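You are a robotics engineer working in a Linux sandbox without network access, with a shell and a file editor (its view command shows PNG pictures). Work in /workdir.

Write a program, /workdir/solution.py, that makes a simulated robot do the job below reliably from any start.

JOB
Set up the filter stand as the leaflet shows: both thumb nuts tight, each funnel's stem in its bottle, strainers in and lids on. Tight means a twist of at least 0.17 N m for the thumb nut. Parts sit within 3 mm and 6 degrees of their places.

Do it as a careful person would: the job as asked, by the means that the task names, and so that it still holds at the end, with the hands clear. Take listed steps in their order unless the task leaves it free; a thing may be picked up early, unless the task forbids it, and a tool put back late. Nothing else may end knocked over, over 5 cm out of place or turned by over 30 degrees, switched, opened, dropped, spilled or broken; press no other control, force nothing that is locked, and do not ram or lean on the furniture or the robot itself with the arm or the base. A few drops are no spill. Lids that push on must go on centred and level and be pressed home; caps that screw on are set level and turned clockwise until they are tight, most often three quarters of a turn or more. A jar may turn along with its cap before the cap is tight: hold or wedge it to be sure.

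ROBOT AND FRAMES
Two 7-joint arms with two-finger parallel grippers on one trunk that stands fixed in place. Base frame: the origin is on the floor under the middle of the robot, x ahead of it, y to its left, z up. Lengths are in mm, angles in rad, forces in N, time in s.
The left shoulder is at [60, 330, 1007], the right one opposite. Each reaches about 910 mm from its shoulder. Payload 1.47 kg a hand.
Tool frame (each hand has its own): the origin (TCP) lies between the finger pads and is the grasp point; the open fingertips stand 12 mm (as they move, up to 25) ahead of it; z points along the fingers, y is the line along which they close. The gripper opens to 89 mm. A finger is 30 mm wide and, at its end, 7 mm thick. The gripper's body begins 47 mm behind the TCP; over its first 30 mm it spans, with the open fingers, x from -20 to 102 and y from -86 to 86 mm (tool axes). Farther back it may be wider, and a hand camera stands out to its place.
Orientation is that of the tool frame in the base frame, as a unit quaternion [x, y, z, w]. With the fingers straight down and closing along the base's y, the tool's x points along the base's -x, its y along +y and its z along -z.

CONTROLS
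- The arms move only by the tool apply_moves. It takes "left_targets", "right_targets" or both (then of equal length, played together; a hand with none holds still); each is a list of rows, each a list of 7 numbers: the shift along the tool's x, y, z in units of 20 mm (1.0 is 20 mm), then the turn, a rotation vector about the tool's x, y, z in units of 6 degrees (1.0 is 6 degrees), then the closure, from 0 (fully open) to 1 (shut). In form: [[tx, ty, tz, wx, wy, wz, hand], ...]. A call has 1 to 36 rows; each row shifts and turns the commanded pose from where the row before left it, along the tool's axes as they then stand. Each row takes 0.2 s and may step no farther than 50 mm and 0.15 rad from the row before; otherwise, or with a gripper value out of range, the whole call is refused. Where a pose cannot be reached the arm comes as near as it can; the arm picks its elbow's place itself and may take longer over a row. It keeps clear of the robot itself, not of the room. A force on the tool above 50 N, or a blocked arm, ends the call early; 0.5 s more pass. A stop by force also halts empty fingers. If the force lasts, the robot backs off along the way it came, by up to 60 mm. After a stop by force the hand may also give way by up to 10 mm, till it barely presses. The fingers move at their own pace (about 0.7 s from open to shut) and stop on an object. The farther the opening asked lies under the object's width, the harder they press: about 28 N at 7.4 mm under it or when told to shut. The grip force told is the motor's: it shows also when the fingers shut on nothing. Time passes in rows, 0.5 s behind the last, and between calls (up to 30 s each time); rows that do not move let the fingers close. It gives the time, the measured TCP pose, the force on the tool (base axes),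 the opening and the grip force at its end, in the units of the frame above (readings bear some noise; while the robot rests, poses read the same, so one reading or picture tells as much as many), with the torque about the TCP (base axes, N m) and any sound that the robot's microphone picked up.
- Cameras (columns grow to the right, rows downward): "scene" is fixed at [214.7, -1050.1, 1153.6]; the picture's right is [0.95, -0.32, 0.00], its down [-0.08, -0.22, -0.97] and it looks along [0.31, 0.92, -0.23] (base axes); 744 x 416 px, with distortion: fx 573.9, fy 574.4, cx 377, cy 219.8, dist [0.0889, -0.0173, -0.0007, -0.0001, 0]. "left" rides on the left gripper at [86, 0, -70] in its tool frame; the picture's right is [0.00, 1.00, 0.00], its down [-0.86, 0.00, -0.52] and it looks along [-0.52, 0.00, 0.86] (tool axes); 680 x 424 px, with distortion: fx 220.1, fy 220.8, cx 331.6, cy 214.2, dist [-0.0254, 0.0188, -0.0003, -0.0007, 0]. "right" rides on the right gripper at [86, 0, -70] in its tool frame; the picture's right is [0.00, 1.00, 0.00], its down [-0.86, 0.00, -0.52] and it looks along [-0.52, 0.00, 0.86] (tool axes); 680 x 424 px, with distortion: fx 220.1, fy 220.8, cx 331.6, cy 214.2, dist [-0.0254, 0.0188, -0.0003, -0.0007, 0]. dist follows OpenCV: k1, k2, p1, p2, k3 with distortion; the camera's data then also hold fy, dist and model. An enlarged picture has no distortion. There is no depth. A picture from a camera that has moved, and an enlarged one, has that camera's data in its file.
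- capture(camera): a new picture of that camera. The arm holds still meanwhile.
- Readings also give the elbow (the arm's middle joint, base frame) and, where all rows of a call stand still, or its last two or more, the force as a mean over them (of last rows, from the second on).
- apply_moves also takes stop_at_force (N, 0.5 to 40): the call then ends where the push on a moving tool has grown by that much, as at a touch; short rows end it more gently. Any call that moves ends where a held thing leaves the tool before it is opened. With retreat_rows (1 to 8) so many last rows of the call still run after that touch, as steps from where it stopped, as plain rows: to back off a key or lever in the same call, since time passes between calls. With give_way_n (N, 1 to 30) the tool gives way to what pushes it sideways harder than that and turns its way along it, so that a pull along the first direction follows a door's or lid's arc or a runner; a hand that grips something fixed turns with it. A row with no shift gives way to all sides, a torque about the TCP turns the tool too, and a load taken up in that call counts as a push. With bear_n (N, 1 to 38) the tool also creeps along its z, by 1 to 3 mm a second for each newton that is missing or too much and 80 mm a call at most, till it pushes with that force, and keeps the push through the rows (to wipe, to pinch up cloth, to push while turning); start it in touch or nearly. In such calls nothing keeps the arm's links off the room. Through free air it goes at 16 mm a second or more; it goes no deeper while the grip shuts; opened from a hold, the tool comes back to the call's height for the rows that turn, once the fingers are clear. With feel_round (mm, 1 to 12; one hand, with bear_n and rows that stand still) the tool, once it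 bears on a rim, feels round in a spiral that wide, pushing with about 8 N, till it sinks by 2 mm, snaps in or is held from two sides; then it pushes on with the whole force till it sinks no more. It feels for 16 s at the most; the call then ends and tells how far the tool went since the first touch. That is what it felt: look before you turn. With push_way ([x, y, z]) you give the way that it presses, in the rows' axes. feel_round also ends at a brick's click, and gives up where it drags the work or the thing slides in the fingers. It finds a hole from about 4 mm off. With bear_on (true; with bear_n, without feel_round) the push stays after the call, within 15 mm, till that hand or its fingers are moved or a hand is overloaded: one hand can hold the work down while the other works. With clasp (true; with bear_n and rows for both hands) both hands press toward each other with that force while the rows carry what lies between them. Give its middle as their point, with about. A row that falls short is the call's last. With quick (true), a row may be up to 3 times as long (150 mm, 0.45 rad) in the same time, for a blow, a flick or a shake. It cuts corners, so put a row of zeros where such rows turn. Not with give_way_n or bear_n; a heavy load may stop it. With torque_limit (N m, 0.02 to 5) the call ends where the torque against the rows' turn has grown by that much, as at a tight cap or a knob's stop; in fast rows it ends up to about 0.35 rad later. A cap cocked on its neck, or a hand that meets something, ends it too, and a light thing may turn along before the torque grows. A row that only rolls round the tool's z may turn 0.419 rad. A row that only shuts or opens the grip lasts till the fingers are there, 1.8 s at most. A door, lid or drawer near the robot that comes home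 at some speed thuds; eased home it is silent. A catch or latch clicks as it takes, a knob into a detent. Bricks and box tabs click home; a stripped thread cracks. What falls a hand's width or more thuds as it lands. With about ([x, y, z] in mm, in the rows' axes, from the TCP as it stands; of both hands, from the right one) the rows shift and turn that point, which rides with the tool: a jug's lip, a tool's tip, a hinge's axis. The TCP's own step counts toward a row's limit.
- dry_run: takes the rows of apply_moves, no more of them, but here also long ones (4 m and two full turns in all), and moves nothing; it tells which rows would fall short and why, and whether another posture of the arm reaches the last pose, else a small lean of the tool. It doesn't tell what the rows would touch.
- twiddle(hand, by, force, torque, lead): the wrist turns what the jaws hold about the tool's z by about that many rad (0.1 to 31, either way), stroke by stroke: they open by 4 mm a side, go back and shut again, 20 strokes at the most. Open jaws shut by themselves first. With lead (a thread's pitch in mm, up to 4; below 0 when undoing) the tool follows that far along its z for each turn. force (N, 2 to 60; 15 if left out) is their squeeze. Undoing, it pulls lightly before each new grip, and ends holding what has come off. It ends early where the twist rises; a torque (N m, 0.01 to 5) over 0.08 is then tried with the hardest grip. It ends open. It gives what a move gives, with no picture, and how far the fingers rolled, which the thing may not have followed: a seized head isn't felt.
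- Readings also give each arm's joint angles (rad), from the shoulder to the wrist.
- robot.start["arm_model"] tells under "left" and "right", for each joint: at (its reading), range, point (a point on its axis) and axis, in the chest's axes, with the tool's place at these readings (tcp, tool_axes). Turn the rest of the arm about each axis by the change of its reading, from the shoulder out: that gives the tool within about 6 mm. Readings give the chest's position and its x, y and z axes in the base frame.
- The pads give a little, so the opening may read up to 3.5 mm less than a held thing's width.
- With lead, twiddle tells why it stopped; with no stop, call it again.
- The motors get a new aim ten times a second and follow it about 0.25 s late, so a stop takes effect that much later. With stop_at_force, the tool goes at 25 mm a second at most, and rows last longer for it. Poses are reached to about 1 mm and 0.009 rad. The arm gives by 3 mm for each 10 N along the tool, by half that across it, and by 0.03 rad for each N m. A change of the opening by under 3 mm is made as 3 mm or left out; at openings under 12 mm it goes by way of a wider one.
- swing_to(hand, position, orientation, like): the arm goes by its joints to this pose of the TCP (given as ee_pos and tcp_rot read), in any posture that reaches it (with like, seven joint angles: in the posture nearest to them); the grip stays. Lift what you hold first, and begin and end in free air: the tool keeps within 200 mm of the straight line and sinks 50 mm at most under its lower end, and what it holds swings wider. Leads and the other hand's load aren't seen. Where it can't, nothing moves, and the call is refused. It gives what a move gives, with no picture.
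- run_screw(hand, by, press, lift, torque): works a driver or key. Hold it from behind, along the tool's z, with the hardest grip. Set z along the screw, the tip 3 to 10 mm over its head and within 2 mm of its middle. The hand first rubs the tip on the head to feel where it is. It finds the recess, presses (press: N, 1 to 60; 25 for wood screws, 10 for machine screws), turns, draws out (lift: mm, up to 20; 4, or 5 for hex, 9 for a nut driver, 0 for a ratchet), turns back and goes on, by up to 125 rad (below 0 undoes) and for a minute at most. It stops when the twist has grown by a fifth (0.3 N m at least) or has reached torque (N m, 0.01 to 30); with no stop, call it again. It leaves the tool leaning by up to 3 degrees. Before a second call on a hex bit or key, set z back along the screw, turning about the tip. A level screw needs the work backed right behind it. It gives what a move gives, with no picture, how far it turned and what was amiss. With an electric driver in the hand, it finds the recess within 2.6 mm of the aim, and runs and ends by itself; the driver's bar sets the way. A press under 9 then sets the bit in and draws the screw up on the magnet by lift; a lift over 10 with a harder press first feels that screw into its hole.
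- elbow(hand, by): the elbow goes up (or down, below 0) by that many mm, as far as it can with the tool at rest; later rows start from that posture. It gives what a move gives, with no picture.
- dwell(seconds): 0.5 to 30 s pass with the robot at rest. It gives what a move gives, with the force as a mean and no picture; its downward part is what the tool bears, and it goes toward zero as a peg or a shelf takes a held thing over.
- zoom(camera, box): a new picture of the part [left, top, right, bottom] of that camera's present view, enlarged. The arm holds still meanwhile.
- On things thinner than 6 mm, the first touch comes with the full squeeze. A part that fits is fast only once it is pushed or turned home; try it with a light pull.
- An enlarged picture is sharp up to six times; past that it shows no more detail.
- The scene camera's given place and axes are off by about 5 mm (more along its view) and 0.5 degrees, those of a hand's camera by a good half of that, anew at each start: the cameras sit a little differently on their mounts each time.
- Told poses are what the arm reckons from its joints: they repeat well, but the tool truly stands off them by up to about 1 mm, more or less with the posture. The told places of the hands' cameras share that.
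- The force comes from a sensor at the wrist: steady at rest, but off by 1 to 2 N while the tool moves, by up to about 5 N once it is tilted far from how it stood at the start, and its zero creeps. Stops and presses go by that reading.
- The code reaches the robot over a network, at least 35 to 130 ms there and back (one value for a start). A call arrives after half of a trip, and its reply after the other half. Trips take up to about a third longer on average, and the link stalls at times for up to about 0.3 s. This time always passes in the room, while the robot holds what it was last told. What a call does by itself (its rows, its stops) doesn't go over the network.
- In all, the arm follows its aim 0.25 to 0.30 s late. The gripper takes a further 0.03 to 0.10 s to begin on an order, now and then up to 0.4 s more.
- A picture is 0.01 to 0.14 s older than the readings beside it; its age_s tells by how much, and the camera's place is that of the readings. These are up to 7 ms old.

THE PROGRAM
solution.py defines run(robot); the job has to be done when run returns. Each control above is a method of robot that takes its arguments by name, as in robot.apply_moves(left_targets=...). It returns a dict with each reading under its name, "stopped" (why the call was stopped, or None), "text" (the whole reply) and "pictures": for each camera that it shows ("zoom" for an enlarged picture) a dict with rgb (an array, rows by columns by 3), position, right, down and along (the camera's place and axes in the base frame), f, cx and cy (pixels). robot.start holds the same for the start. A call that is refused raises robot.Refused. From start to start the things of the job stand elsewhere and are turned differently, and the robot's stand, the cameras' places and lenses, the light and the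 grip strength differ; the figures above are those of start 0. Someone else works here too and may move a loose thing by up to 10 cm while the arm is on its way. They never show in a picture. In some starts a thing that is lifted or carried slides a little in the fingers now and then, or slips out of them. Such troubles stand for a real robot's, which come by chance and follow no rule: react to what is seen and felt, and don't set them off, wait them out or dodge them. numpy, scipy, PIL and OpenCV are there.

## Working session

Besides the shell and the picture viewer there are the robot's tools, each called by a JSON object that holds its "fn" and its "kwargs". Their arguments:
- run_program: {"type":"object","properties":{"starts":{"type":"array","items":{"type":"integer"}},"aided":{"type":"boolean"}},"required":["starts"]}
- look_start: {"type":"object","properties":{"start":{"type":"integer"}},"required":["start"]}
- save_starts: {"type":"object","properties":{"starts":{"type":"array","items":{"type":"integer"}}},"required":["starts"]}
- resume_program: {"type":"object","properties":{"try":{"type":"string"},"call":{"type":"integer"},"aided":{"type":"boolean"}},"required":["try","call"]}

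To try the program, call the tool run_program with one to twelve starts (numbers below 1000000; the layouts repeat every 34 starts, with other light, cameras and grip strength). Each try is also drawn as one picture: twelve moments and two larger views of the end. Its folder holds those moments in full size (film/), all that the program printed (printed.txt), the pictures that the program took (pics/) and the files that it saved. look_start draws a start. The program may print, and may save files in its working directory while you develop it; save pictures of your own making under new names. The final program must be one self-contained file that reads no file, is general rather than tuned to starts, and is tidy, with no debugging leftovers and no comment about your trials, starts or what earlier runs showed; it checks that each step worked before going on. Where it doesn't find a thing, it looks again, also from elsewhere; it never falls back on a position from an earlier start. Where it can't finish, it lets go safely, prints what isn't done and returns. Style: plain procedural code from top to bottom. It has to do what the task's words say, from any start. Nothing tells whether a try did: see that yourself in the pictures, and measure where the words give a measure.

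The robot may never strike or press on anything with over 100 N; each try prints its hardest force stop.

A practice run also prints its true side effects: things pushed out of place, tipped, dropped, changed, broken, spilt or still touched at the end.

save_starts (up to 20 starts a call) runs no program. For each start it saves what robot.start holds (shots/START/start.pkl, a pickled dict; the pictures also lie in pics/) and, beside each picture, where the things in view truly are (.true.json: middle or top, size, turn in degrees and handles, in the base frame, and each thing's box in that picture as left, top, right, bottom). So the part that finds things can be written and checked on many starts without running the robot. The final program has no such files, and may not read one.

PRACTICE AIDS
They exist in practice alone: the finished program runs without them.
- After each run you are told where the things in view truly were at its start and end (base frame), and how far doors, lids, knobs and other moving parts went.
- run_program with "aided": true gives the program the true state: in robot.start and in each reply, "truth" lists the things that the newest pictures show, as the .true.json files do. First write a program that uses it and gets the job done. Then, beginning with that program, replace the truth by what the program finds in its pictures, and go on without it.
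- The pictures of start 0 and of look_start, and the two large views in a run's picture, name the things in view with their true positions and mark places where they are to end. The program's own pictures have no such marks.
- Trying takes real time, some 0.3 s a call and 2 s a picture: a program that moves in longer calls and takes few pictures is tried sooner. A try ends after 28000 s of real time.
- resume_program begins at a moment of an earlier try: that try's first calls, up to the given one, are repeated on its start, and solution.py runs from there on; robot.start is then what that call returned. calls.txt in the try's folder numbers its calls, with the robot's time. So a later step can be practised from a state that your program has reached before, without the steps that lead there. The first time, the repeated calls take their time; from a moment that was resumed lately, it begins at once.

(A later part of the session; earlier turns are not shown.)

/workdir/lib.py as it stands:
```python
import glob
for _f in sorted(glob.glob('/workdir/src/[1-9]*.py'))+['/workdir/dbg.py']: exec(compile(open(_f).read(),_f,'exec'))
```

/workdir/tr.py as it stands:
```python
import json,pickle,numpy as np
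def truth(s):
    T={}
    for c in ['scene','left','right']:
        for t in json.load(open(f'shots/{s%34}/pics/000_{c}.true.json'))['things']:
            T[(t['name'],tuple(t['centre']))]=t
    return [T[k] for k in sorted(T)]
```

{"fn": "run_program", "kwargs": {"starts": [201,202,203,204,205,206]}}

```text
start 201: the program ran to its end; ended at 545 s after 387 calls; force stops 0; side effects: none; picture: runs/062_start201/film.png
truly, at the start (base frame, mm): filter stand base middle [679.0, -25.0, 752.0], turned -11.0 degrees; funnel bridge middle [498.0, -53.0, 756.0], turned -86.0 degrees; square post middle [737.0, -240.0, 831.0], turned -71.0 degrees; catch bottle middle [473.0, -219.0, 786.0], turned 11.0 degrees; plastic funnel middle [716.0, 123.0, 781.0], turned 89.0 degrees; cone strainer middle [488.0, 272.0, 765.0], turned -114.0 degrees; strainer lid middle [640.0, 107.0, 754.0], turned -1.0 degrees; square post middle [757.0, -297.0, 831.0], turned -71.0 degrees; catch bottle middle [571.0, -348.0, 786.0], turned -47.0 degrees; plastic funnel middle [700.0, 210.0, 791.0], turned -90.0 degrees; cone strainer middle [809.0, 323.0, 765.0], turned 74.0 degrees; strainer lid middle [472.0, 108.0, 754.0], turned -21.0 degrees; thumb nut middle [693.0, -255.0, 772.0], turned -71.0 degrees; thumb nut middle [712.0, -312.0, 772.0], turned -71.0 degrees; bridge rest middle [498.0, -53.0, 745.0], turned -86.0 degrees; tube connector middle [507.0, -441.0, 746.0], turned 180.0 degrees
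truly, at the end (base frame, mm): filter stand base middle [679.0, -25.0, 752.0], turned -11.0 degrees; funnel bridge middle [679.0, -25.0, 899.0], turned 170.0 degrees; square post middle [765.0, -41.0, 831.0], turned -11.0 degrees; catch bottle middle [644.0, -17.0, 804.0], turned 9.0 degrees; plastic funnel middle [714.0, -31.0, 878.0], turned 148.0 degrees; cone strainer middle [644.0, -18.0, 904.0], turned -139.0 degrees; strainer lid middle [714.0, -30.0, 938.0], turned -1.0 degrees; square post middle [592.0, -9.0, 831.0], turned -101.0 degrees; catch bottle middle [715.0, -32.0, 804.0], turned -15.0 degrees; plastic funnel middle [643.0, -18.0, 878.0], turned -73.0 degrees; cone strainer middle [715.0, -31.0, 904.0], turned 49.0 degrees; strainer lid middle [643.0, -17.0, 938.0], turned -56.0 degrees; thumb nut middle [765.0, -41.0, 919.0], turned 8.0 degrees; thumb nut middle [592.0, -9.0, 919.0], turned 24.0 degrees; tube connector middle [470.0, -463.0, 746.0], turned 180.0 degrees; tube connector middle [507.0, -441.0, 746.0], turned 180.0 degrees
@42 With a bottle: the bottle is not where it was seen.
@60 found bottle [ 464. -309.  786.] lean 0
@383 The filter stand is set up.

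start 202: the program ran to its end; ended at 511 s after 373 calls; force stops 0; side effects: none; picture: runs/062_start202/film.png
truly, at the start (base frame, mm): filter stand base middle [731.0, -65.0, 752.0], turned -79.0 degrees; funnel bridge middle [474.0, -14.0, 756.0], turned -94.0 degrees; square post middle [657.0, -231.0, 831.0], turned -90.0 degrees; catch bottle middle [470.0, -306.0, 786.0], turned -96.0 degrees; plastic funnel middle [709.0, 366.0, 781.0], turned -72.0 degrees; cone strainer middle [489.0, 251.0, 765.0], turned -125.0 degrees; strainer lid middle [612.0, -67.0, 754.0], turned -168.0 degrees; square post middle [658.0, -291.0, 831.0], turned -90.0 degrees; catch bottle middle [565.0, -148.0, 786.0], turned -150.0 degrees; plastic funnel middle [801.0, 253.0, 781.0], turned 180.0 degrees; cone strainer middle [597.0, 59.0, 765.0], turned -23.0 degrees; strainer lid middle [471.0, 161.0, 754.0], turned -9.0 degrees; thumb nut middle [610.0, -231.0, 772.0], turned -90.0 degrees; thumb nut middle [611.0, -291.0, 772.0], turned -90.0 degrees; bridge rest middle [474.0, -14.0, 745.0], turned -94.0 degrees; post block middle [636.0, -261.0, 756.0], turned -90.0 degrees
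truly, at the end (base frame, mm): filter stand base middle [731.0, -65.0, 752.0], turned -79.0 degrees; funnel bridge middle [732.0, -65.0, 899.0], turned -79.0 degrees; square post middle [748.0, -151.0, 831.0], turned 11.0 degrees; catch bottle middle [725.0, -29.0, 804.0], turned -54.0 degrees; plastic funnel middle [725.0, -30.0, 878.0], turned -111.0 degrees; cone strainer middle [725.0, -30.0, 904.0], turned -115.0 degrees; strainer lid middle [739.0, -101.0, 938.0], turned 134.0 degrees; square post middle [715.0, 22.0, 831.0], turned -79.0 degrees; catch bottle middle [739.0, -100.0, 804.0], turned -179.0 degrees; plastic funnel middle [739.0, -102.0, 878.0], turned 146.0 degrees; cone strainer middle [739.0, -100.0, 904.0], turned -94.0 degrees; strainer lid middle [725.0, -30.0, 938.0], turned -27.0 degrees; thumb nut middle [748.0, -151.0, 919.0], turned -61.0 degrees; thumb nut middle [715.0, 22.0, 919.0], turned -47.0 degrees; tube connector middle [470.0, -513.0, 746.0], turned 180.0 degrees; tube connector middle [507.0, -491.0, 746.0], turned 180.0 degrees
@369 The filter stand is set up.

start 203: the program ran to its end; ended at 534 s after 391 calls; force stops 0; side effects: none; picture: runs/062_start203/film.png
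truly, at the start (base frame, mm): filter stand base middle [567.0, 32.0, 752.0], turned -134.0 degrees; funnel bridge middle [365.0, 29.0, 756.0], turned 96.0 degrees; square post middle [656.0, -160.0, 831.0], turned -76.0 degrees; catch bottle middle [388.0, -171.0, 786.0], turned -115.0 degrees; plastic funnel middle [631.0, 294.0, 791.0], turned -86.0 degrees; cone strainer middle [454.0, 299.0, 765.0], turned -11.0 degrees; strainer lid middle [334.0, 323.0, 754.0], turned 90.0 degrees; square post middle [670.0, -218.0, 831.0], turned -76.0 degrees; catch bottle middle [549.0, -307.0, 786.0], turned 153.0 degrees; plastic funnel middle [637.0, 214.0, 791.0], turned -86.0 degrees; cone strainer middle [557.0, 208.0, 803.0], turned -86.0 degrees; strainer lid middle [424.0, 215.0, 754.0], turned -154.0 degrees; thumb nut middle [610.0, -171.0, 772.0], turned -76.0 degrees; thumb nut middle [625.0, -229.0, 772.0], turned -76.0 degrees; funnel rack middle [594.0, 251.0, 779.0], turned -86.0 degrees; bridge rest middle [372.0, -6.0, 745.0], turned -89.0 degrees
truly, at the end (base frame, mm): filter stand base middle [567.0, 32.0, 752.0], turned -134.0 degrees; funnel bridge middle [568.0, 33.0, 899.0], turned 46.0 degrees; square post middle [628.0, 96.0, 831.0], turned 46.0 degrees; catch bottle middle [593.0, 58.0, 804.0], turned -63.0 degrees; plastic funnel middle [543.0, 7.0, 878.0], turned -31.0 degrees; cone strainer middle [543.0, 8.0, 904.0], turned -14.0 degrees; strainer lid middle [543.0, 7.0, 938.0], turned 56.0 degrees; square post middle [507.0, -31.0, 831.0], turned -44.0 degrees; catch bottle middle [543.0, 6.0, 804.0], turned -140.0 degrees; plastic funnel middle [593.0, 59.0, 878.0], turned -29.0 degrees; cone strainer middle [593.0, 59.0, 904.0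], turned -71.0 degrees; strainer lid middle [593.0, 58.0, 938.0], turned -102.0 degrees; thumb nut middle [628.0, 96.0, 919.0], turned -8.0 degrees; thumb nut middle [507.0, -31.0, 919.0], turned -11.0 degrees; citrus feed bottle middle [575.0, -455.0, 795.0], turned -90.0 degrees; amber feed bottle middle [575.0, -535.0, 795.0], turned -90.0 degrees
@387 The filter stand is set up.

start 204: the program ran to its end; ended at 490 s after 340 calls; force stops 0; side effects: none; picture: runs/062_start204/film.png
truly, at the start (base frame, mm): filter stand base middle [625.0, -41.0, 752.0], turned -99.0 degrees; funnel bridge middle [488.0, -21.0, 756.0], turned 92.0 degrees; square post middle [763.0, -267.0, 831.0], turned -95.0 degrees; catch bottle middle [472.0, -190.0, 786.0], turned 127.0 degrees; plastic funnel middle [751.0, 33.0, 781.0], turned -13.0 degrees; cone strainer middle [590.0, 302.0, 765.0], turned -148.0 degrees; strainer lid middle [477.0, 322.0, 754.0], turned -69.0 degrees; square post middle [757.0, -327.0, 831.0], turned -95.0 degrees; catch bottle middle [596.0, -205.0, 786.0], turned -145.0 degrees; plastic funnel middle [775.0, 171.0, 791.0], turned -99.0 degrees; cone strainer middle [696.0, 184.0, 803.0], turned -99.0 degrees; strainer lid middle [461.0, 233.0, 754.0], turned 99.0 degrees; thumb nut middle [716.0, -263.0, 772.0], turned -95.0 degrees; thumb nut middle [710.0, -323.0, 772.0], turned -95.0 degrees; tube connector middle [470.0, -513.0, 746.0], turned 180.0 degrees; tube connector middle [507.0, -491.0, 746.0], turned 180.0 degrees
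truly, at the end (base frame, mm): filter stand base middle [625.0, -41.0, 752.0], turned -99.0 degrees; funnel bridge middle [626.0, -41.0, 899.0], turned 81.0 degrees; square post middle [639.0, 46.0, 831.0], turned -9.0 degrees; catch bottle middle [620.0, -76.0, 804.0], turned 93.0 degrees; plastic funnel middle [631.0, -5.0, 878.0], turned -63.0 degrees; cone strainer middle [620.0, -78.0, 904.0], turned 169.0 degrees; strainer lid middle [621.0, -77.0, 938.0], turned -83.0 degrees; square post middle [611.0, -128.0, 831.0], turned -9.0 degrees; catch bottle middle [631.0, -5.0, 804.0], turned -180.0 degrees; plastic funnel middle [620.0, -77.0, 878.0], turned -168.0 degrees; cone strainer middle [631.0, -6.0, 904.0], turned -138.0 degrees; strainer lid middle [631.0, -5.0, 938.0], turned 54.0 degrees; thumb nut middle [639.0, 46.0, 919.0], turned -12.0 degrees; thumb nut middle [611.0, -128.0, 919.0], turned -25.0 degrees; tube connector middle [470.0, -513.0, 746.0], turned 180.0 degrees; tube connector middle [507.0, -491.0, 746.0], turned 180.0 degrees
@335 The filter stand is set up.

start 205: the program ran to its end; ended at 493 s after 359 calls; force stops 0; side effects: none; picture: runs/062_start205/film.png
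truly, at the start (base frame, mm): filter stand base middle [679.0, -57.0, 752.0], turned 168.0 degrees; funnel bridge middle [497.0, -161.0, 751.0], turned -91.0 degrees; square post middle [702.0, -169.0, 831.0], turned -91.0 degrees; catch bottle middle [488.0, -319.0, 786.0], turned -25.0 degrees; plastic funnel middle [605.0, 73.0, 781.0], turned 176.0 degrees; cone strainer middle [635.0, 427.0, 765.0], turned -166.0 degrees; strainer lid middle [546.0, 393.0, 754.0], turned 101.0 degrees; square post middle [701.0, -229.0, 831.0], turned -91.0 degrees; catch bottle middle [781.0, -276.0, 786.0], turned -78.0 degrees; plastic funnel middle [472.0, 248.0, 781.0], turned -26.0 degrees; cone strainer middle [736.0, 91.0, 765.0], turned -172.0 degrees; strainer lid middle [465.0, 139.0, 754.0], turned -90.0 degrees; thumb nut middle [655.0, -168.0, 772.0], turned -91.0 degrees; thumb nut middle [654.0, -228.0, 772.0], turned -91.0 degrees; bridge rest middle [500.0, 0.0, 745.0], turned -90.0 degrees; funnel rack middle [660.0, 250.0, 779.0], turned -90.0 degrees
truly, at the end (base frame, mm): filter stand base middle [679.0, -57.0, 752.0], turned 168.0 degrees; funnel bridge middle [679.0, -56.0, 899.0], turned -12.0 degrees; square post middle [765.0, -75.0, 831.0], turned 168.0 degrees; catch bottle middle [644.0, -49.0, 804.0], turned -2.0 degrees; plastic funnel middle [713.0, -64.0, 878.0], turned -150.0 degrees; cone strainer middle [644.0, -50.0, 904.0], turned 171.0 degrees; strainer lid middle [644.0, -49.0, 938.0], turned 84.0 degrees; square post middle [592.0, -39.0, 831.0], turned -101.0 degrees; catch bottle middle [714.0, -64.0, 804.0], turned -74.0 degrees; plastic funnel middle [644.0, -49.0, 878.0], turned -93.0 degrees; cone strainer middle [714.0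, -64.0, 904.0], turned -143.0 degrees; strainer lid middle [714.0, -63.0, 938.0], turned -127.0 degrees; thumb nut middle [765.0, -75.0, 919.0], turned -85.0 degrees; thumb nut middle [592.0, -39.0, 919.0], turned -17.0 degrees; tube connector middle [470.0, -463.0, 746.0], turned 180.0 degrees; tube connector middle [507.0, -441.0, 746.0], turned 180.0 degrees
@354 The filter stand is set up.

start 206: the program ran to its end; ended at 560 s after 375 calls; force stops 0; side effects: none; picture: runs/062_start206/film.png
truly, at the start (base frame, mm): filter stand base middle [580.0, 89.0, 752.0], turned 150.0 degrees; funnel bridge middle [346.0, -52.0, 752.0], turned 93.0 degrees; square post middle [629.0, -65.0, 831.0], turned -81.0 degrees; catch bottle middle [460.0, -122.0, 786.0], turned 128.0 degrees; plastic funnel middle [660.0, 459.0, 781.0], turned -4.0 degrees; cone strainer middle [530.0, 471.0, 765.0], turned -91.0 degrees; strainer lid middle [420.0, 346.0, 754.0], turned -67.0 degrees; square post middle [638.0, -124.0, 831.0], turned -81.0 degrees; catch bottle middle [459.0, -216.0, 786.0], turned -101.0 degrees; plastic funnel middle [453.0, 456.0, 781.0], turned -166.0 degrees; cone strainer middle [751.0, 349.0, 765.0], turned 141.0 degrees; strainer lid middle [404.0, 182.0, 754.0], turned -58.0 degrees; thumb nut middle [583.0, -72.0, 772.0], turned -81.0 degrees; thumb nut middle [592.0, -131.0, 772.0], turned -81.0 degrees; funnel rack middle [560.0, 300.0, 779.0], turned -90.0 degrees; bridge rest middle [400.0, 50.0, 745.0], turned -90.0 degrees
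truly, at the end (base frame, mm): filter stand base middle [580.0, 89.0, 752.0], turned 150.0 degrees; funnel bridge middle [581.0, 89.0, 899.0], turned 150.0 degrees; square post middle [656.0, 45.0, 831.0], turned -30.0 degrees; catch bottle middle [612.0, 70.0, 804.0], turned 148.0 degrees; plastic funnel middle [612.0, 71.0, 878.0], turned -84.0 degrees; cone strainer middle [551.0, 106.0, 904.0], turned -165.0 degrees; strainer lid middle [551.0, 106.0, 938.0], turned -137.0 degrees; square post middle [503.0, 132.0, 831.0], turned -30.0 degrees; catch bottle middle [550.0, 106.0, 804.0], turned -100.0 degrees; plastic funnel middle [550.0, 106.0, 878.0], turned 125.0 degrees; cone strainer middle [612.0, 70.0, 904.0], turned 122.0 degrees; strainer lid middle [612.0, 71.0, 938.0], turned -17.0 degrees; thumb nut middle [656.0, 45.0, 919.0], turned -10.0 degrees; thumb nut middle [503.0, 132.0, 919.0], turned 1.0 degrees; amber feed bottle middle [575.0, -485.0, 795.0], turned -90.0 degrees; citrus feed bottle middle [575.0, -405.0, 795.0], turned -90.0 degrees
@371 The filter stand is set up.
```

{"fn": "run_program", "kwargs": {"starts": [207,208,209,210,211,212]}}

```text
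start 207: the program ran to its end; ended at 516 s after 367 calls; force stops 0; side effects: none; picture: runs/063_start207/film.png
truly, at the start (base frame, mm): filter stand base middle [636.0, 29.0, 752.0], turned 67.0 degrees; funnel bridge middle [435.0, 124.0, 756.0], turned 89.0 degrees; square post middle [537.0, -173.0, 831.0], turned -89.0 degrees; catch bottle middle [464.0, -104.0, 786.0], turned -79.0 degrees; plastic funnel middle [632.0, 337.0, 791.0], turned -89.0 degrees; cone strainer middle [598.0, 471.0, 765.0], turned 65.0 degrees; strainer lid middle [453.0, 340.0, 754.0], turned 9.0 degrees; square post middle [537.0, -233.0, 831.0], turned -89.0 degrees; catch bottle middle [570.0, -313.0, 786.0], turned 113.0 degrees; plastic funnel middle [633.0, 258.0, 791.0], turned -89.0 degrees; cone strainer middle [554.0, 256.0, 803.0], turned -89.0 degrees; strainer lid middle [742.0, 315.0, 754.0], turned -69.0 degrees; thumb nut middle [490.0, -173.0, 772.0], turned -89.0 degrees; thumb nut middle [490.0, -233.0, 772.0], turned -89.0 degrees; post block middle [515.0, -203.0, 756.0], turned -89.0 degrees; bridge rest middle [453.0, 56.0, 745.0], turned -90.0 degrees
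truly, at the end (base frame, mm): filter stand base middle [636.0, 29.0, 752.0], turned 67.0 degrees; funnel bridge middle [636.0, 28.0, 899.0], turned 67.0 degrees; square post middle [671.0, 110.0, 831.0], turned 67.0 degrees; catch bottle middle [651.0, 62.0, 804.0], turned -17.0 degrees; plastic funnel middle [622.0, -4.0, 878.0], turned -172.0 degrees; cone strainer middle [622.0, -5.0, 904.0], turned -44.0 degrees; strainer lid middle [622.0, -5.0, 938.0], turned -44.0 degrees; square post middle [602.0, -52.0, 831.0], turned -23.0 degrees; catch bottle middle [623.0, -3.0, 804.0], turned -175.0 degrees; plastic funnel middle [651.0, 61.0, 878.0], turned -167.0 degrees; cone strainer middle [651.0, 62.0, 904.0], turned -145.0 degrees; strainer lid middle [652.0, 62.0, 938.0], turned -93.0 degrees; thumb nut middle [671.0, 110.0, 919.0], turned -5.0 degrees; thumb nut middle [602.0, -52.0, 919.0], turned -17.0 degrees; tube connector middle [420.0, -413.0, 746.0], turned 180.0 degrees; tube connector middle [457.0, -391.0, 746.0], turned 180.0 degrees
@363 The filter stand is set up.

start 208: the program ran to its end; ended at 841 s after 553 calls; force stops 0; side effects: none; picture: runs/063_start208/film.png
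truly, at the start (base frame, mm): filter stand base middle [621.0, -33.0, 752.0], turned 85.0 degrees; funnel bridge middle [437.0, -52.0, 755.0], turned -89.0 degrees; square post middle [598.0, -215.0, 831.0], turned -52.0 degrees; catch bottle middle [421.0, -258.0, 786.0], turned -139.0 degrees; plastic funnel middle [629.0, 221.0, 791.0], turned -85.0 degrees; cone strainer middle [522.0, 22.0, 765.0], turned -3.0 degrees; strainer lid middle [375.0, 280.0, 754.0], turned 18.0 degrees; square post middle [635.0, -262.0, 831.0], turned -52.0 degrees; catch bottle middle [504.0, -399.0, 786.0], turned -178.0 degrees; plastic funnel middle [351.0, 29.0, 781.0], turned 50.0 degrees; cone strainer middle [660.0, 309.0, 765.0], turned 177.0 degrees; strainer lid middle [411.0, 167.0, 754.0], turned -122.0 degrees; thumb nut middle [561.0, -244.0, 772.0], turned -52.0 degrees; thumb nut middle [598.0, -291.0, 772.0], turned -52.0 degrees; bridge rest middle [400.0, -50.0, 745.0], turned -90.0 degrees; funnel rack middle [592.0, 178.0, 779.0], turned -85.0 degrees
truly, at the end (base frame, mm): filter stand base middle [621.0, -33.0, 752.0], turned 85.0 degrees; funnel bridge middle [622.0, -33.0, 899.0], turned -95.0 degrees; square post middle [628.0, 55.0, 831.0], turned 85.0 degrees; catch bottle middle [625.0, 4.0, 804.0], turned -109.0 degrees; plastic funnel middle [624.0, 3.0, 878.0], turned -170.0 degrees; cone strainer middle [624.0, 3.0, 904.0], turned -20.0 degrees; strainer lid middle [619.0, -68.0, 938.0], turned -13.0 degrees; square post middle [614.0, -120.0, 831.0], turned -5.0 degrees; catch bottle middle [619.0, -68.0, 804.0], turned -117.0 degrees; plastic funnel middle [619.0, -69.0, 878.0], turned 86.0 degrees; cone strainer middle [619.0, -68.0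, 904.0], turned -149.0 degrees; strainer lid middle [625.0, 3.0, 938.0], turned -162.0 degrees; thumb nut middle [628.0, 55.0, 919.0], turned 18.0 degrees; thumb nut middle [614.0, -120.0, 919.0], turned 5.0 degrees; citrus feed bottle middle [575.0, -505.0, 795.0], turned -90.0 degrees; tube connector middle [407.0, -491.0, 746.0], turned 180.0 degrees
@142 With a bridge: the bridge is not where it was seen.
@171 found bridge [478.  39. 746.] lean 3
@171 With a bridge: no grip reaches the bridge and its place.
@180 found bridge [478.  39. 745.] lean 1
@197 found bridge [477.  -3. 744.] lean 2
@205 With a bridge: the bridge is out of the fingers.
@237 found bridge [471. -28. 745.] lean 2
@376 With a strainer: the strainer is not where it was seen.
@391 found strainer [539.  13. 756.] lean 58
@419 found strainer [ 360. -227.  756.] lean 58
@549 The filter stand is set up.

start 209: the program ran to its end; ended at 484 s after 364 calls; force stops 0; side effects: none; picture: runs/063_start209/film.png
truly, at the start (base frame, mm): filter stand base middle [570.0, -34.0, 752.0], turned -79.0 degrees; funnel bridge middle [436.0, -5.0, 756.0], turned -81.0 degrees; square post middle [678.0, -227.0, 831.0], turned -82.0 degrees; catch bottle middle [516.0, -211.0, 786.0], turned -46.0 degrees; plastic funnel middle [711.0, 12.0, 781.0], turned -16.0 degrees; cone strainer middle [768.0, 288.0, 765.0], turned 162.0 degrees; strainer lid middle [418.0, 331.0, 754.0], turned -177.0 degrees; square post middle [687.0, -287.0, 831.0], turned -82.0 degrees; catch bottle middle [430.0, -195.0, 786.0], turned -42.0 degrees; plastic funnel middle [474.0, 207.0, 781.0], turned 23.0 degrees; cone strainer middle [715.0, 125.0, 765.0], turned 83.0 degrees; strainer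 lid middle [632.0, 388.0, 754.0], turned -108.0 degrees; thumb nut middle [632.0, -233.0, 772.0], turned -82.0 degrees; thumb nut middle [640.0, -293.0, 772.0], turned -82.0 degrees; bridge rest middle [436.0, -5.0, 745.0], turned -81.0 degrees; funnel rack middle [610.0, 250.0, 779.0], turned -90.0 degrees
truly, at the end (base frame, mm): filter stand base middle [570.0, -34.0, 752.0], turned -79.0 degrees; funnel bridge middle [571.0, -34.0, 899.0], turned -79.0 degrees; square post middle [588.0, -121.0, 831.0], turned -169.0 degrees; catch bottle middle [578.0, -69.0, 804.0], turned -40.0 degrees; plastic funnel middle [578.0, -70.0, 878.0], turned -39.0 degrees; cone strainer middle [565.0, 1.0, 904.0], turned 137.0 degrees; strainer lid middle [578.0, -70.0, 938.0], turned 100.0 degrees; square post middle [553.0, 52.0, 831.0], turned 11.0 degrees; catch bottle middle [564.0, 1.0, 804.0], turned -10.0 degrees; plastic funnel middle [564.0, 1.0, 878.0], turned -56.0 degrees; cone strainer middle [578.0, -71.0, 904.0], turned 89.0 degrees; strainer lid middle [564.0, 0.0, 938.0], turned 129.0 degrees; thumb nut middle [588.0, -120.0, 919.0], turned -23.0 degrees; thumb nut middle [553.0, 52.0, 919.0], turned -7.0 degrees; tube connector middle [420.0, -463.0, 746.0], turned 180.0 degrees; tube connector middle [457.0, -441.0, 746.0], turned 180.0 degrees
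@360 The filter stand is set up.

start 210: the program ran to its end; ended at 553 s after 426 calls; force stops 0; side effects: none; picture: runs/063_start210/film.png
truly, at the start (base frame, mm): filter stand base middle [577.0, 82.0, 752.0], turned -79.0 degrees; funnel bridge middle [385.0, 165.0, 746.0], turned 92.0 degrees; square post middle [658.0, -139.0, 831.0], turned -102.0 degrees; catch bottle middle [492.0, -203.0, 786.0], turned -72.0 degrees; plastic funnel middle [719.0, 153.0, 781.0], turned -154.0 degrees; cone strainer middle [814.0, 398.0, 765.0], turned -110.0 degrees; strainer lid middle [484.0, 398.0, 754.0], turned 167.0 degrees; square post middle [645.0, -197.0, 831.0], turned -102.0 degrees; catch bottle middle [477.0, -99.0, 786.0], turned 71.0 degrees; plastic funnel middle [535.0, 511.0, 781.0], turned 125.0 degrees; cone strainer middle [570.0, 310.0, 803.0], turned -90.0 degrees; strainer lid middle [474.0, 290.0, 754.0], turned -82.0 degrees; thumb nut middle [612.0, -129.0, 772.0], turned -102.0 degrees; thumb nut middle [599.0, -187.0, 772.0], turned -102.0 degrees; bridge rest middle [450.0, 100.0, 745.0], turned -90.0 degrees; funnel rack middle [610.0, 350.0, 779.0], turned -90.0 degrees
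truly, at the end (base frame, mm): filter stand base middle [577.0, 82.0, 752.0], turned -79.0 degrees; funnel bridge middle [577.0, 82.0, 899.0], turned 101.0 degrees; square post middle [594.0, -4.0, 831.0], turned -79.0 degrees; catch bottle middle [570.0, 119.0, 804.0], turned -1.0 degrees; plastic funnel middle [585.0, 47.0, 878.0], turned 121.0 degrees; cone strainer middle [570.0, 118.0, 904.0], turned -142.0 degrees; strainer lid middle [571.0, 118.0, 938.0], turned 134.0 degrees; square post middle [560.0, 168.0, 831.0], turned -79.0 degrees; catch bottle middle [584.0, 48.0, 804.0], turned 42.0 degrees; plastic funnel middle [570.0, 118.0, 878.0], turned 0.0 degrees; cone strainer middle [585.0, 47.0, 904.0], turned -129.0 degrees; strainer lid middle [585.0, 48.0, 938.0], turned -61.0 degrees; thumb nut middle [594.0, -4.0, 919.0], turned -43.0 degrees; thumb nut middle [560.0, 168.0, 919.0], turned -32.0 degrees; tube connector middle [420.0, -363.0, 746.0], turned 180.0 degrees; amber feed bottle middle [625.0, -435.0, 795.0], turned -90.0 degrees
@422 The filter stand is set up.

start 211: the program ran to its end; ended at 536 s after 363 calls; force stops 0; side effects: none; picture: runs/063_start211/film.png
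truly, at the start (base frame, mm): filter stand base middle [707.0, 41.0, 752.0], turned 128.0 degrees; funnel bridge middle [533.0, -15.0, 756.0], turned -91.0 degrees; square post middle [678.0, -218.0, 831.0], turned -75.0 degrees; catch bottle middle [788.0, -139.0, 786.0], turned 42.0 degrees; plastic funnel middle [490.0, 297.0, 781.0], turned 69.0 degrees; cone strainer middle [833.0, 403.0, 765.0], turned 49.0 degrees; strainer lid middle [672.0, 399.0, 754.0], turned -4.0 degrees; square post middle [693.0, -276.0, 831.0], turned -75.0 degrees; catch bottle middle [542.0, -198.0, 786.0], turned 74.0 degrees; plastic funnel middle [488.0, 193.0, 781.0], turned 163.0 degrees; cone strainer middle [582.0, 300.0, 765.0], turned 176.0 degrees; strainer lid middle [569.0, 218.0, 754.0], turned -89.0 degrees; thumb nut middle [632.0, -230.0, 772.0], turned -75.0 degrees; thumb nut middle [647.0, -288.0, 772.0], turned -75.0 degrees; funnel rack middle [710.0, 250.0, 779.0], turned -90.0 degrees; bridge rest middle [533.0, -15.0, 745.0], turned -91.0 degrees
truly, at the end (base frame, mm): filter stand base middle [707.0, 41.0, 752.0], turned 128.0 degrees; funnel bridge middle [707.0, 41.0, 899.0], turned -52.0 degrees; square post middle [762.0, -28.0, 831.0], turned 38.0 degrees; catch bottle middle [731.0, 13.0, 804.0], turned 86.0 degrees; plastic funnel middle [684.0, 70.0, 878.0], turned 18.0 degrees; cone strainer middle [684.0, 70.0, 904.0], turned 18.0 degrees; strainer lid middle [685.0, 70.0, 938.0], turned 27.0 degrees; square post middle [653.0, 110.0, 831.0], turned -52.0 degrees; catch bottle middle [686.0, 69.0, 804.0], turned 62.0 degrees; plastic funnel middle [730.0, 14.0, 878.0], turned -159.0 degrees; cone strainer middle [729.0, 14.0, 904.0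], turned 173.0 degrees; strainer lid middle [729.0, 13.0, 938.0], turned -86.0 degrees; thumb nut middle [762.0, -28.0, 919.0], turned -51.0 degrees; thumb nut middle [653.0, 110.0, 919.0], turned -38.0 degrees; tube connector middle [520.0, -463.0, 746.0], turned 180.0 degrees; tube connector middle [557.0, -441.0, 746.0], turned 180.0 degrees
@359 The filter stand is set up.

start 212: the program ran to its end; ended at 835 s after 375 calls; force stops 0; side effects: none; picture: runs/063_start212/film.png
truly, at the start (base frame, mm): filter stand base middle [657.0, -46.0, 752.0], turned -85.0 degrees; funnel bridge middle [519.0, -34.0, 756.0], turned -71.0 degrees; square post middle [720.0, -236.0, 831.0], turned -123.0 degrees; catch bottle middle [533.0, -191.0, 786.0], turned 74.0 degrees; plastic funnel middle [703.0, 221.0, 791.0], turned -97.0 degrees; cone strainer middle [516.0, 264.0, 765.0], turned -105.0 degrees; strainer lid middle [491.0, 182.0, 754.0], turned 167.0 degrees; square post middle [687.0, -286.0, 831.0], turned -123.0 degrees; catch bottle middle [846.0, -363.0, 786.0], turned 129.0 degrees; plastic funnel middle [694.0, 141.0, 791.0], turned -97.0 degrees; cone strainer middle [761.0, 26.0, 765.0], turned 81.0 degrees; strainer lid middle [589.0, 368.0, 754.0], turned 124.0 degrees; thumb nut middle [681.0, -210.0, 772.0], turned -123.0 degrees; thumb nut middle [648.0, -260.0, 772.0], turned -123.0 degrees; funnel rack middle [659.0, 186.0, 779.0], turned -97.0 degrees; bridge rest middle [512.0, -53.0, 745.0], turned -85.0 degrees
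truly, at the end (base frame, mm): filter stand base middle [657.0, -46.0, 752.0], turned -85.0 degrees; funnel bridge middle [658.0, -46.0, 899.0], turned -85.0 degrees; square post middle [665.0, -134.0, 831.0], turned -175.0 degrees; catch bottle middle [661.0, -82.0, 804.0], turned 9.0 degrees; plastic funnel middle [655.0, -10.0, 878.0], turned -157.0 degrees; cone strainer middle [661.0, -82.0, 904.0], turned -100.0 degrees; strainer lid middle [491.0, 182.0, 754.0], turned 167.0 degrees; square post middle [650.0, 42.0, 831.0], turned -85.0 degrees; catch bottle middle [655.0, -10.0, 804.0], turned 53.0 degrees; plastic funnel middle [661.0, -82.0, 878.0], turned -136.0 degrees; cone strainer middle [756.0, 14.0, 755.0], turned 87.0 degrees; strainer lid middle [589.0, 368.0, 754.0], turned 124.0 degrees; thumb nut middle [665.0, -134.0, 919.0], turned -117.0 degrees; thumb nut middle [650.0, 41.0, 919.0], turned -43.0 degrees; tube connector middle [470.0, -513.0, 746.0], turned 180.0 degrees; tube connector middle [507.0, -491.0, 746.0], turned 180.0 degrees
@237 With a strainer: no grip reaches the strainer and its place.
@245 found strainer [759.  27. 765.] lean 0
@277 With a strainer: no grip reaches the strainer and its place.
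@287 found strainer [759.  27. 766.] lean 0
@305 found strainer [754.  15. 756.] lean 58
@305 With a strainer: no grip reaches the strainer and its place.
@313 found strainer [754.  15. 755.] lean 58
@313 With a strainer: there is no room to get at the strainer.
@317 found strainer [754.  15. 754.] lean 58
@317 With a strainer: no grip reaches the strainer and its place.
@321 found strainer [754.  15. 756.] lean 58
@321 With a strainer: there is no room to get at the strainer.
@325 found strainer [754.  15. 755.] lean 58
@325 With a strainer: no grip reaches the strainer and its place.
@329 found strainer [754.  15. 755.] lean 58
@329 With a strainer: there is no room to get at the strainer.
@333 found strainer [754.  15. 755.] lean 58
@333 With a strainer: no grip reaches the strainer and its place.
@337 found strainer [754.  15. 756.] lean 58
@337 With a strainer: there is no room to get at the strainer.
@341 found strainer [754.  15. 755.] lean 58
@341 With a strainer: no grip reaches the strainer and its place.
@345 found strainer [754.  15. 754.] lean 58
@345 With a strainer: there is no room to get at the strainer.
@349 found strainer [754.  15. 754.] lean 58
@349 With a strainer: no grip reaches the strainer and its place.
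@353 found strainer [754.  15. 755.] lean 58
@353 With a strainer: there is no room to get at the strainer.
@357 found strainer [754.  15. 755.] lean 58
@357 With a strainer: no grip reaches the strainer and its place.
@361 found strainer [754.  15. 755.] lean 58
@361 With a strainer: there is no room to get at the strainer.
@365 found strainer [754.  15. 755.] lean 58
@365 With a strainer: no grip reaches the strainer and its place.
@369 found strainer [754.  15. 754.] lean 58
@369 With a strainer: there is no room to get at the strainer.
@369 Stopped: a strainer could not be put in its place. Not done: strainer, lid, lid.
```

```bash
cd /workdir; cat t51.py; sed -n 40,80p t30.py; grep -n "=====\|!!\|== search\| grip" runs/063_start212/trace.txt | sed -n '/strainer/,$p' | cut -c1-200 | head -24
```

```text
from lib import *
import sys,pickle,glob
src=open('dev.py').read(); exec(src[src.index('def restore'):src.index('_mount=mount')].replace('_pk','pickle'))
for run,n,kind,side in eval(sys.argv[1]):
    ck=pickle.load(open(glob.glob('runs/%s*/ck.pkl'%run)[0],'rb')); n=min(k for k in ck if k!='maps' and k>=n)
    print(restore(SimpleNamespace(start={}),run,n),n)
    part=[s for s in all_of(kind) if not s.placed and toppled(s)][0]; seat=seat_of(kind,side)
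    for k in range(3):
        t=time.time(); ch,pick,place,rest=plan_move(part,seat)
        print(ch[0],ch[1],'tilt %.0f'%(ch[2]/DEG),'z',pick[:3,2].round(2),place[:3,2].round(2),'rest',rest is not None and (rest[:3,3].round(),round(lean_of(rest)/DEG),round(lean_of(place@inverse(pick)@part.pose)/DEG)),'%.0fs'%(time.time()-t))
        if rest is None: break
        part.pose=rest
            side=o*far; seat=seat_of(kind,side); c=[i for i in all_of(kind) if not i.placed]
            part=min(c,key=lambda item: norm((item.pose - seat)[:2, 3])) if c else thing(kind,seat)
            if not c: state.things.append(part)
            else: yield part,seat
            part.pose=seat; part.placed=True; part.side=side
if __name__=='__main__':
  for s in eval(sys.argv[1]):
    setup(s); out=[]; t0=time.time()
    for h in HANDS: put(h,PARK[h],88)
    for part,seat in steps():
        try:
            ch,pick,place,rest=plan_move(part,seat); r=simulate(part,ch,pick,place,rest)
            h=ch[0]; up=lifted(place,30+26); up=within_reach(h,up,633); put(h,up,part.grip.width+9,follow(h,joints_of(h),up,6))
            out.append('%s:%s%d%s%s%s'%(part.kind[:2],ch[0][0],round(ch[2]/DEG),'/%d'%ch[3] if ch[3] else '','R' if rest is not None else '',r))
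        except Trouble as e: out.append(part.kind+':FAIL')
    print(s,*out,'%.0fs'%(time.time()-t0),flush=True)
  print('route time',np.mean([a for a,b in STAT]),max(a for a,b in STAT))
349:===== strainer -1 @237 real 272 cpu 37 rss 304
350:!! With a strainer: no grip reaches the strainer and its place.
353:== search @239 strainer [759.09  27.42 740.  ] r[0. 0. 0.]
360:!! found strainer [759.  27. 765.] lean 0
361: grip right w 54 tilt 16 along 0 head 45 50 from [514.29 264.03 740.  ] r[0. 0. 0.] rest None 2.6s
406:===== strainer 1 @277 real 314 cpu 44 rss 304
407:!! With a strainer: no grip reaches the strainer and its place.
410:== search @279 strainer [759.09  27.06 739.88] r[-0.   -0.05  0.  ]
419:!! found strainer [759.  27. 766.] lean 0
429:== search @296 strainer [723.92  -7.38 740.71] r[-0.02  0.03 -0.  ]
439:!! found strainer [754.  15. 756.] lean 58
440:!! With a strainer: no grip reaches the strainer and its place.
441:== search @305 strainer [764.61  33.54 742.83] r[  59.32   34.85 -107.23]
450:!! found strainer [754.  15. 755.] lean 58
451:!! With a strainer: there is no room to get at the strainer.
452:== search @313 strainer [764.39  34.05 741.55] r[  59.16   34.86 -107.23]
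457:!! found strainer [754.  15. 754.] lean 58
458:!! With a strainer: no grip reaches the strainer and its place.
459:== search @317 strainer [764.57  34.19 742.77] r[  59.23   34.81 -107.26]
464:!! found strainer [754.  15. 756.] lean 58
465:!! With a strainer: there is no room to get at the strainer.
466:== search @321 strainer [764.41  34.06 742.77] r[  59.21   34.82 -107.23]
471:!! found strainer [754.  15. 755.] lean 58
472:!! With a strainer: no grip reaches the strainer and its place.
```

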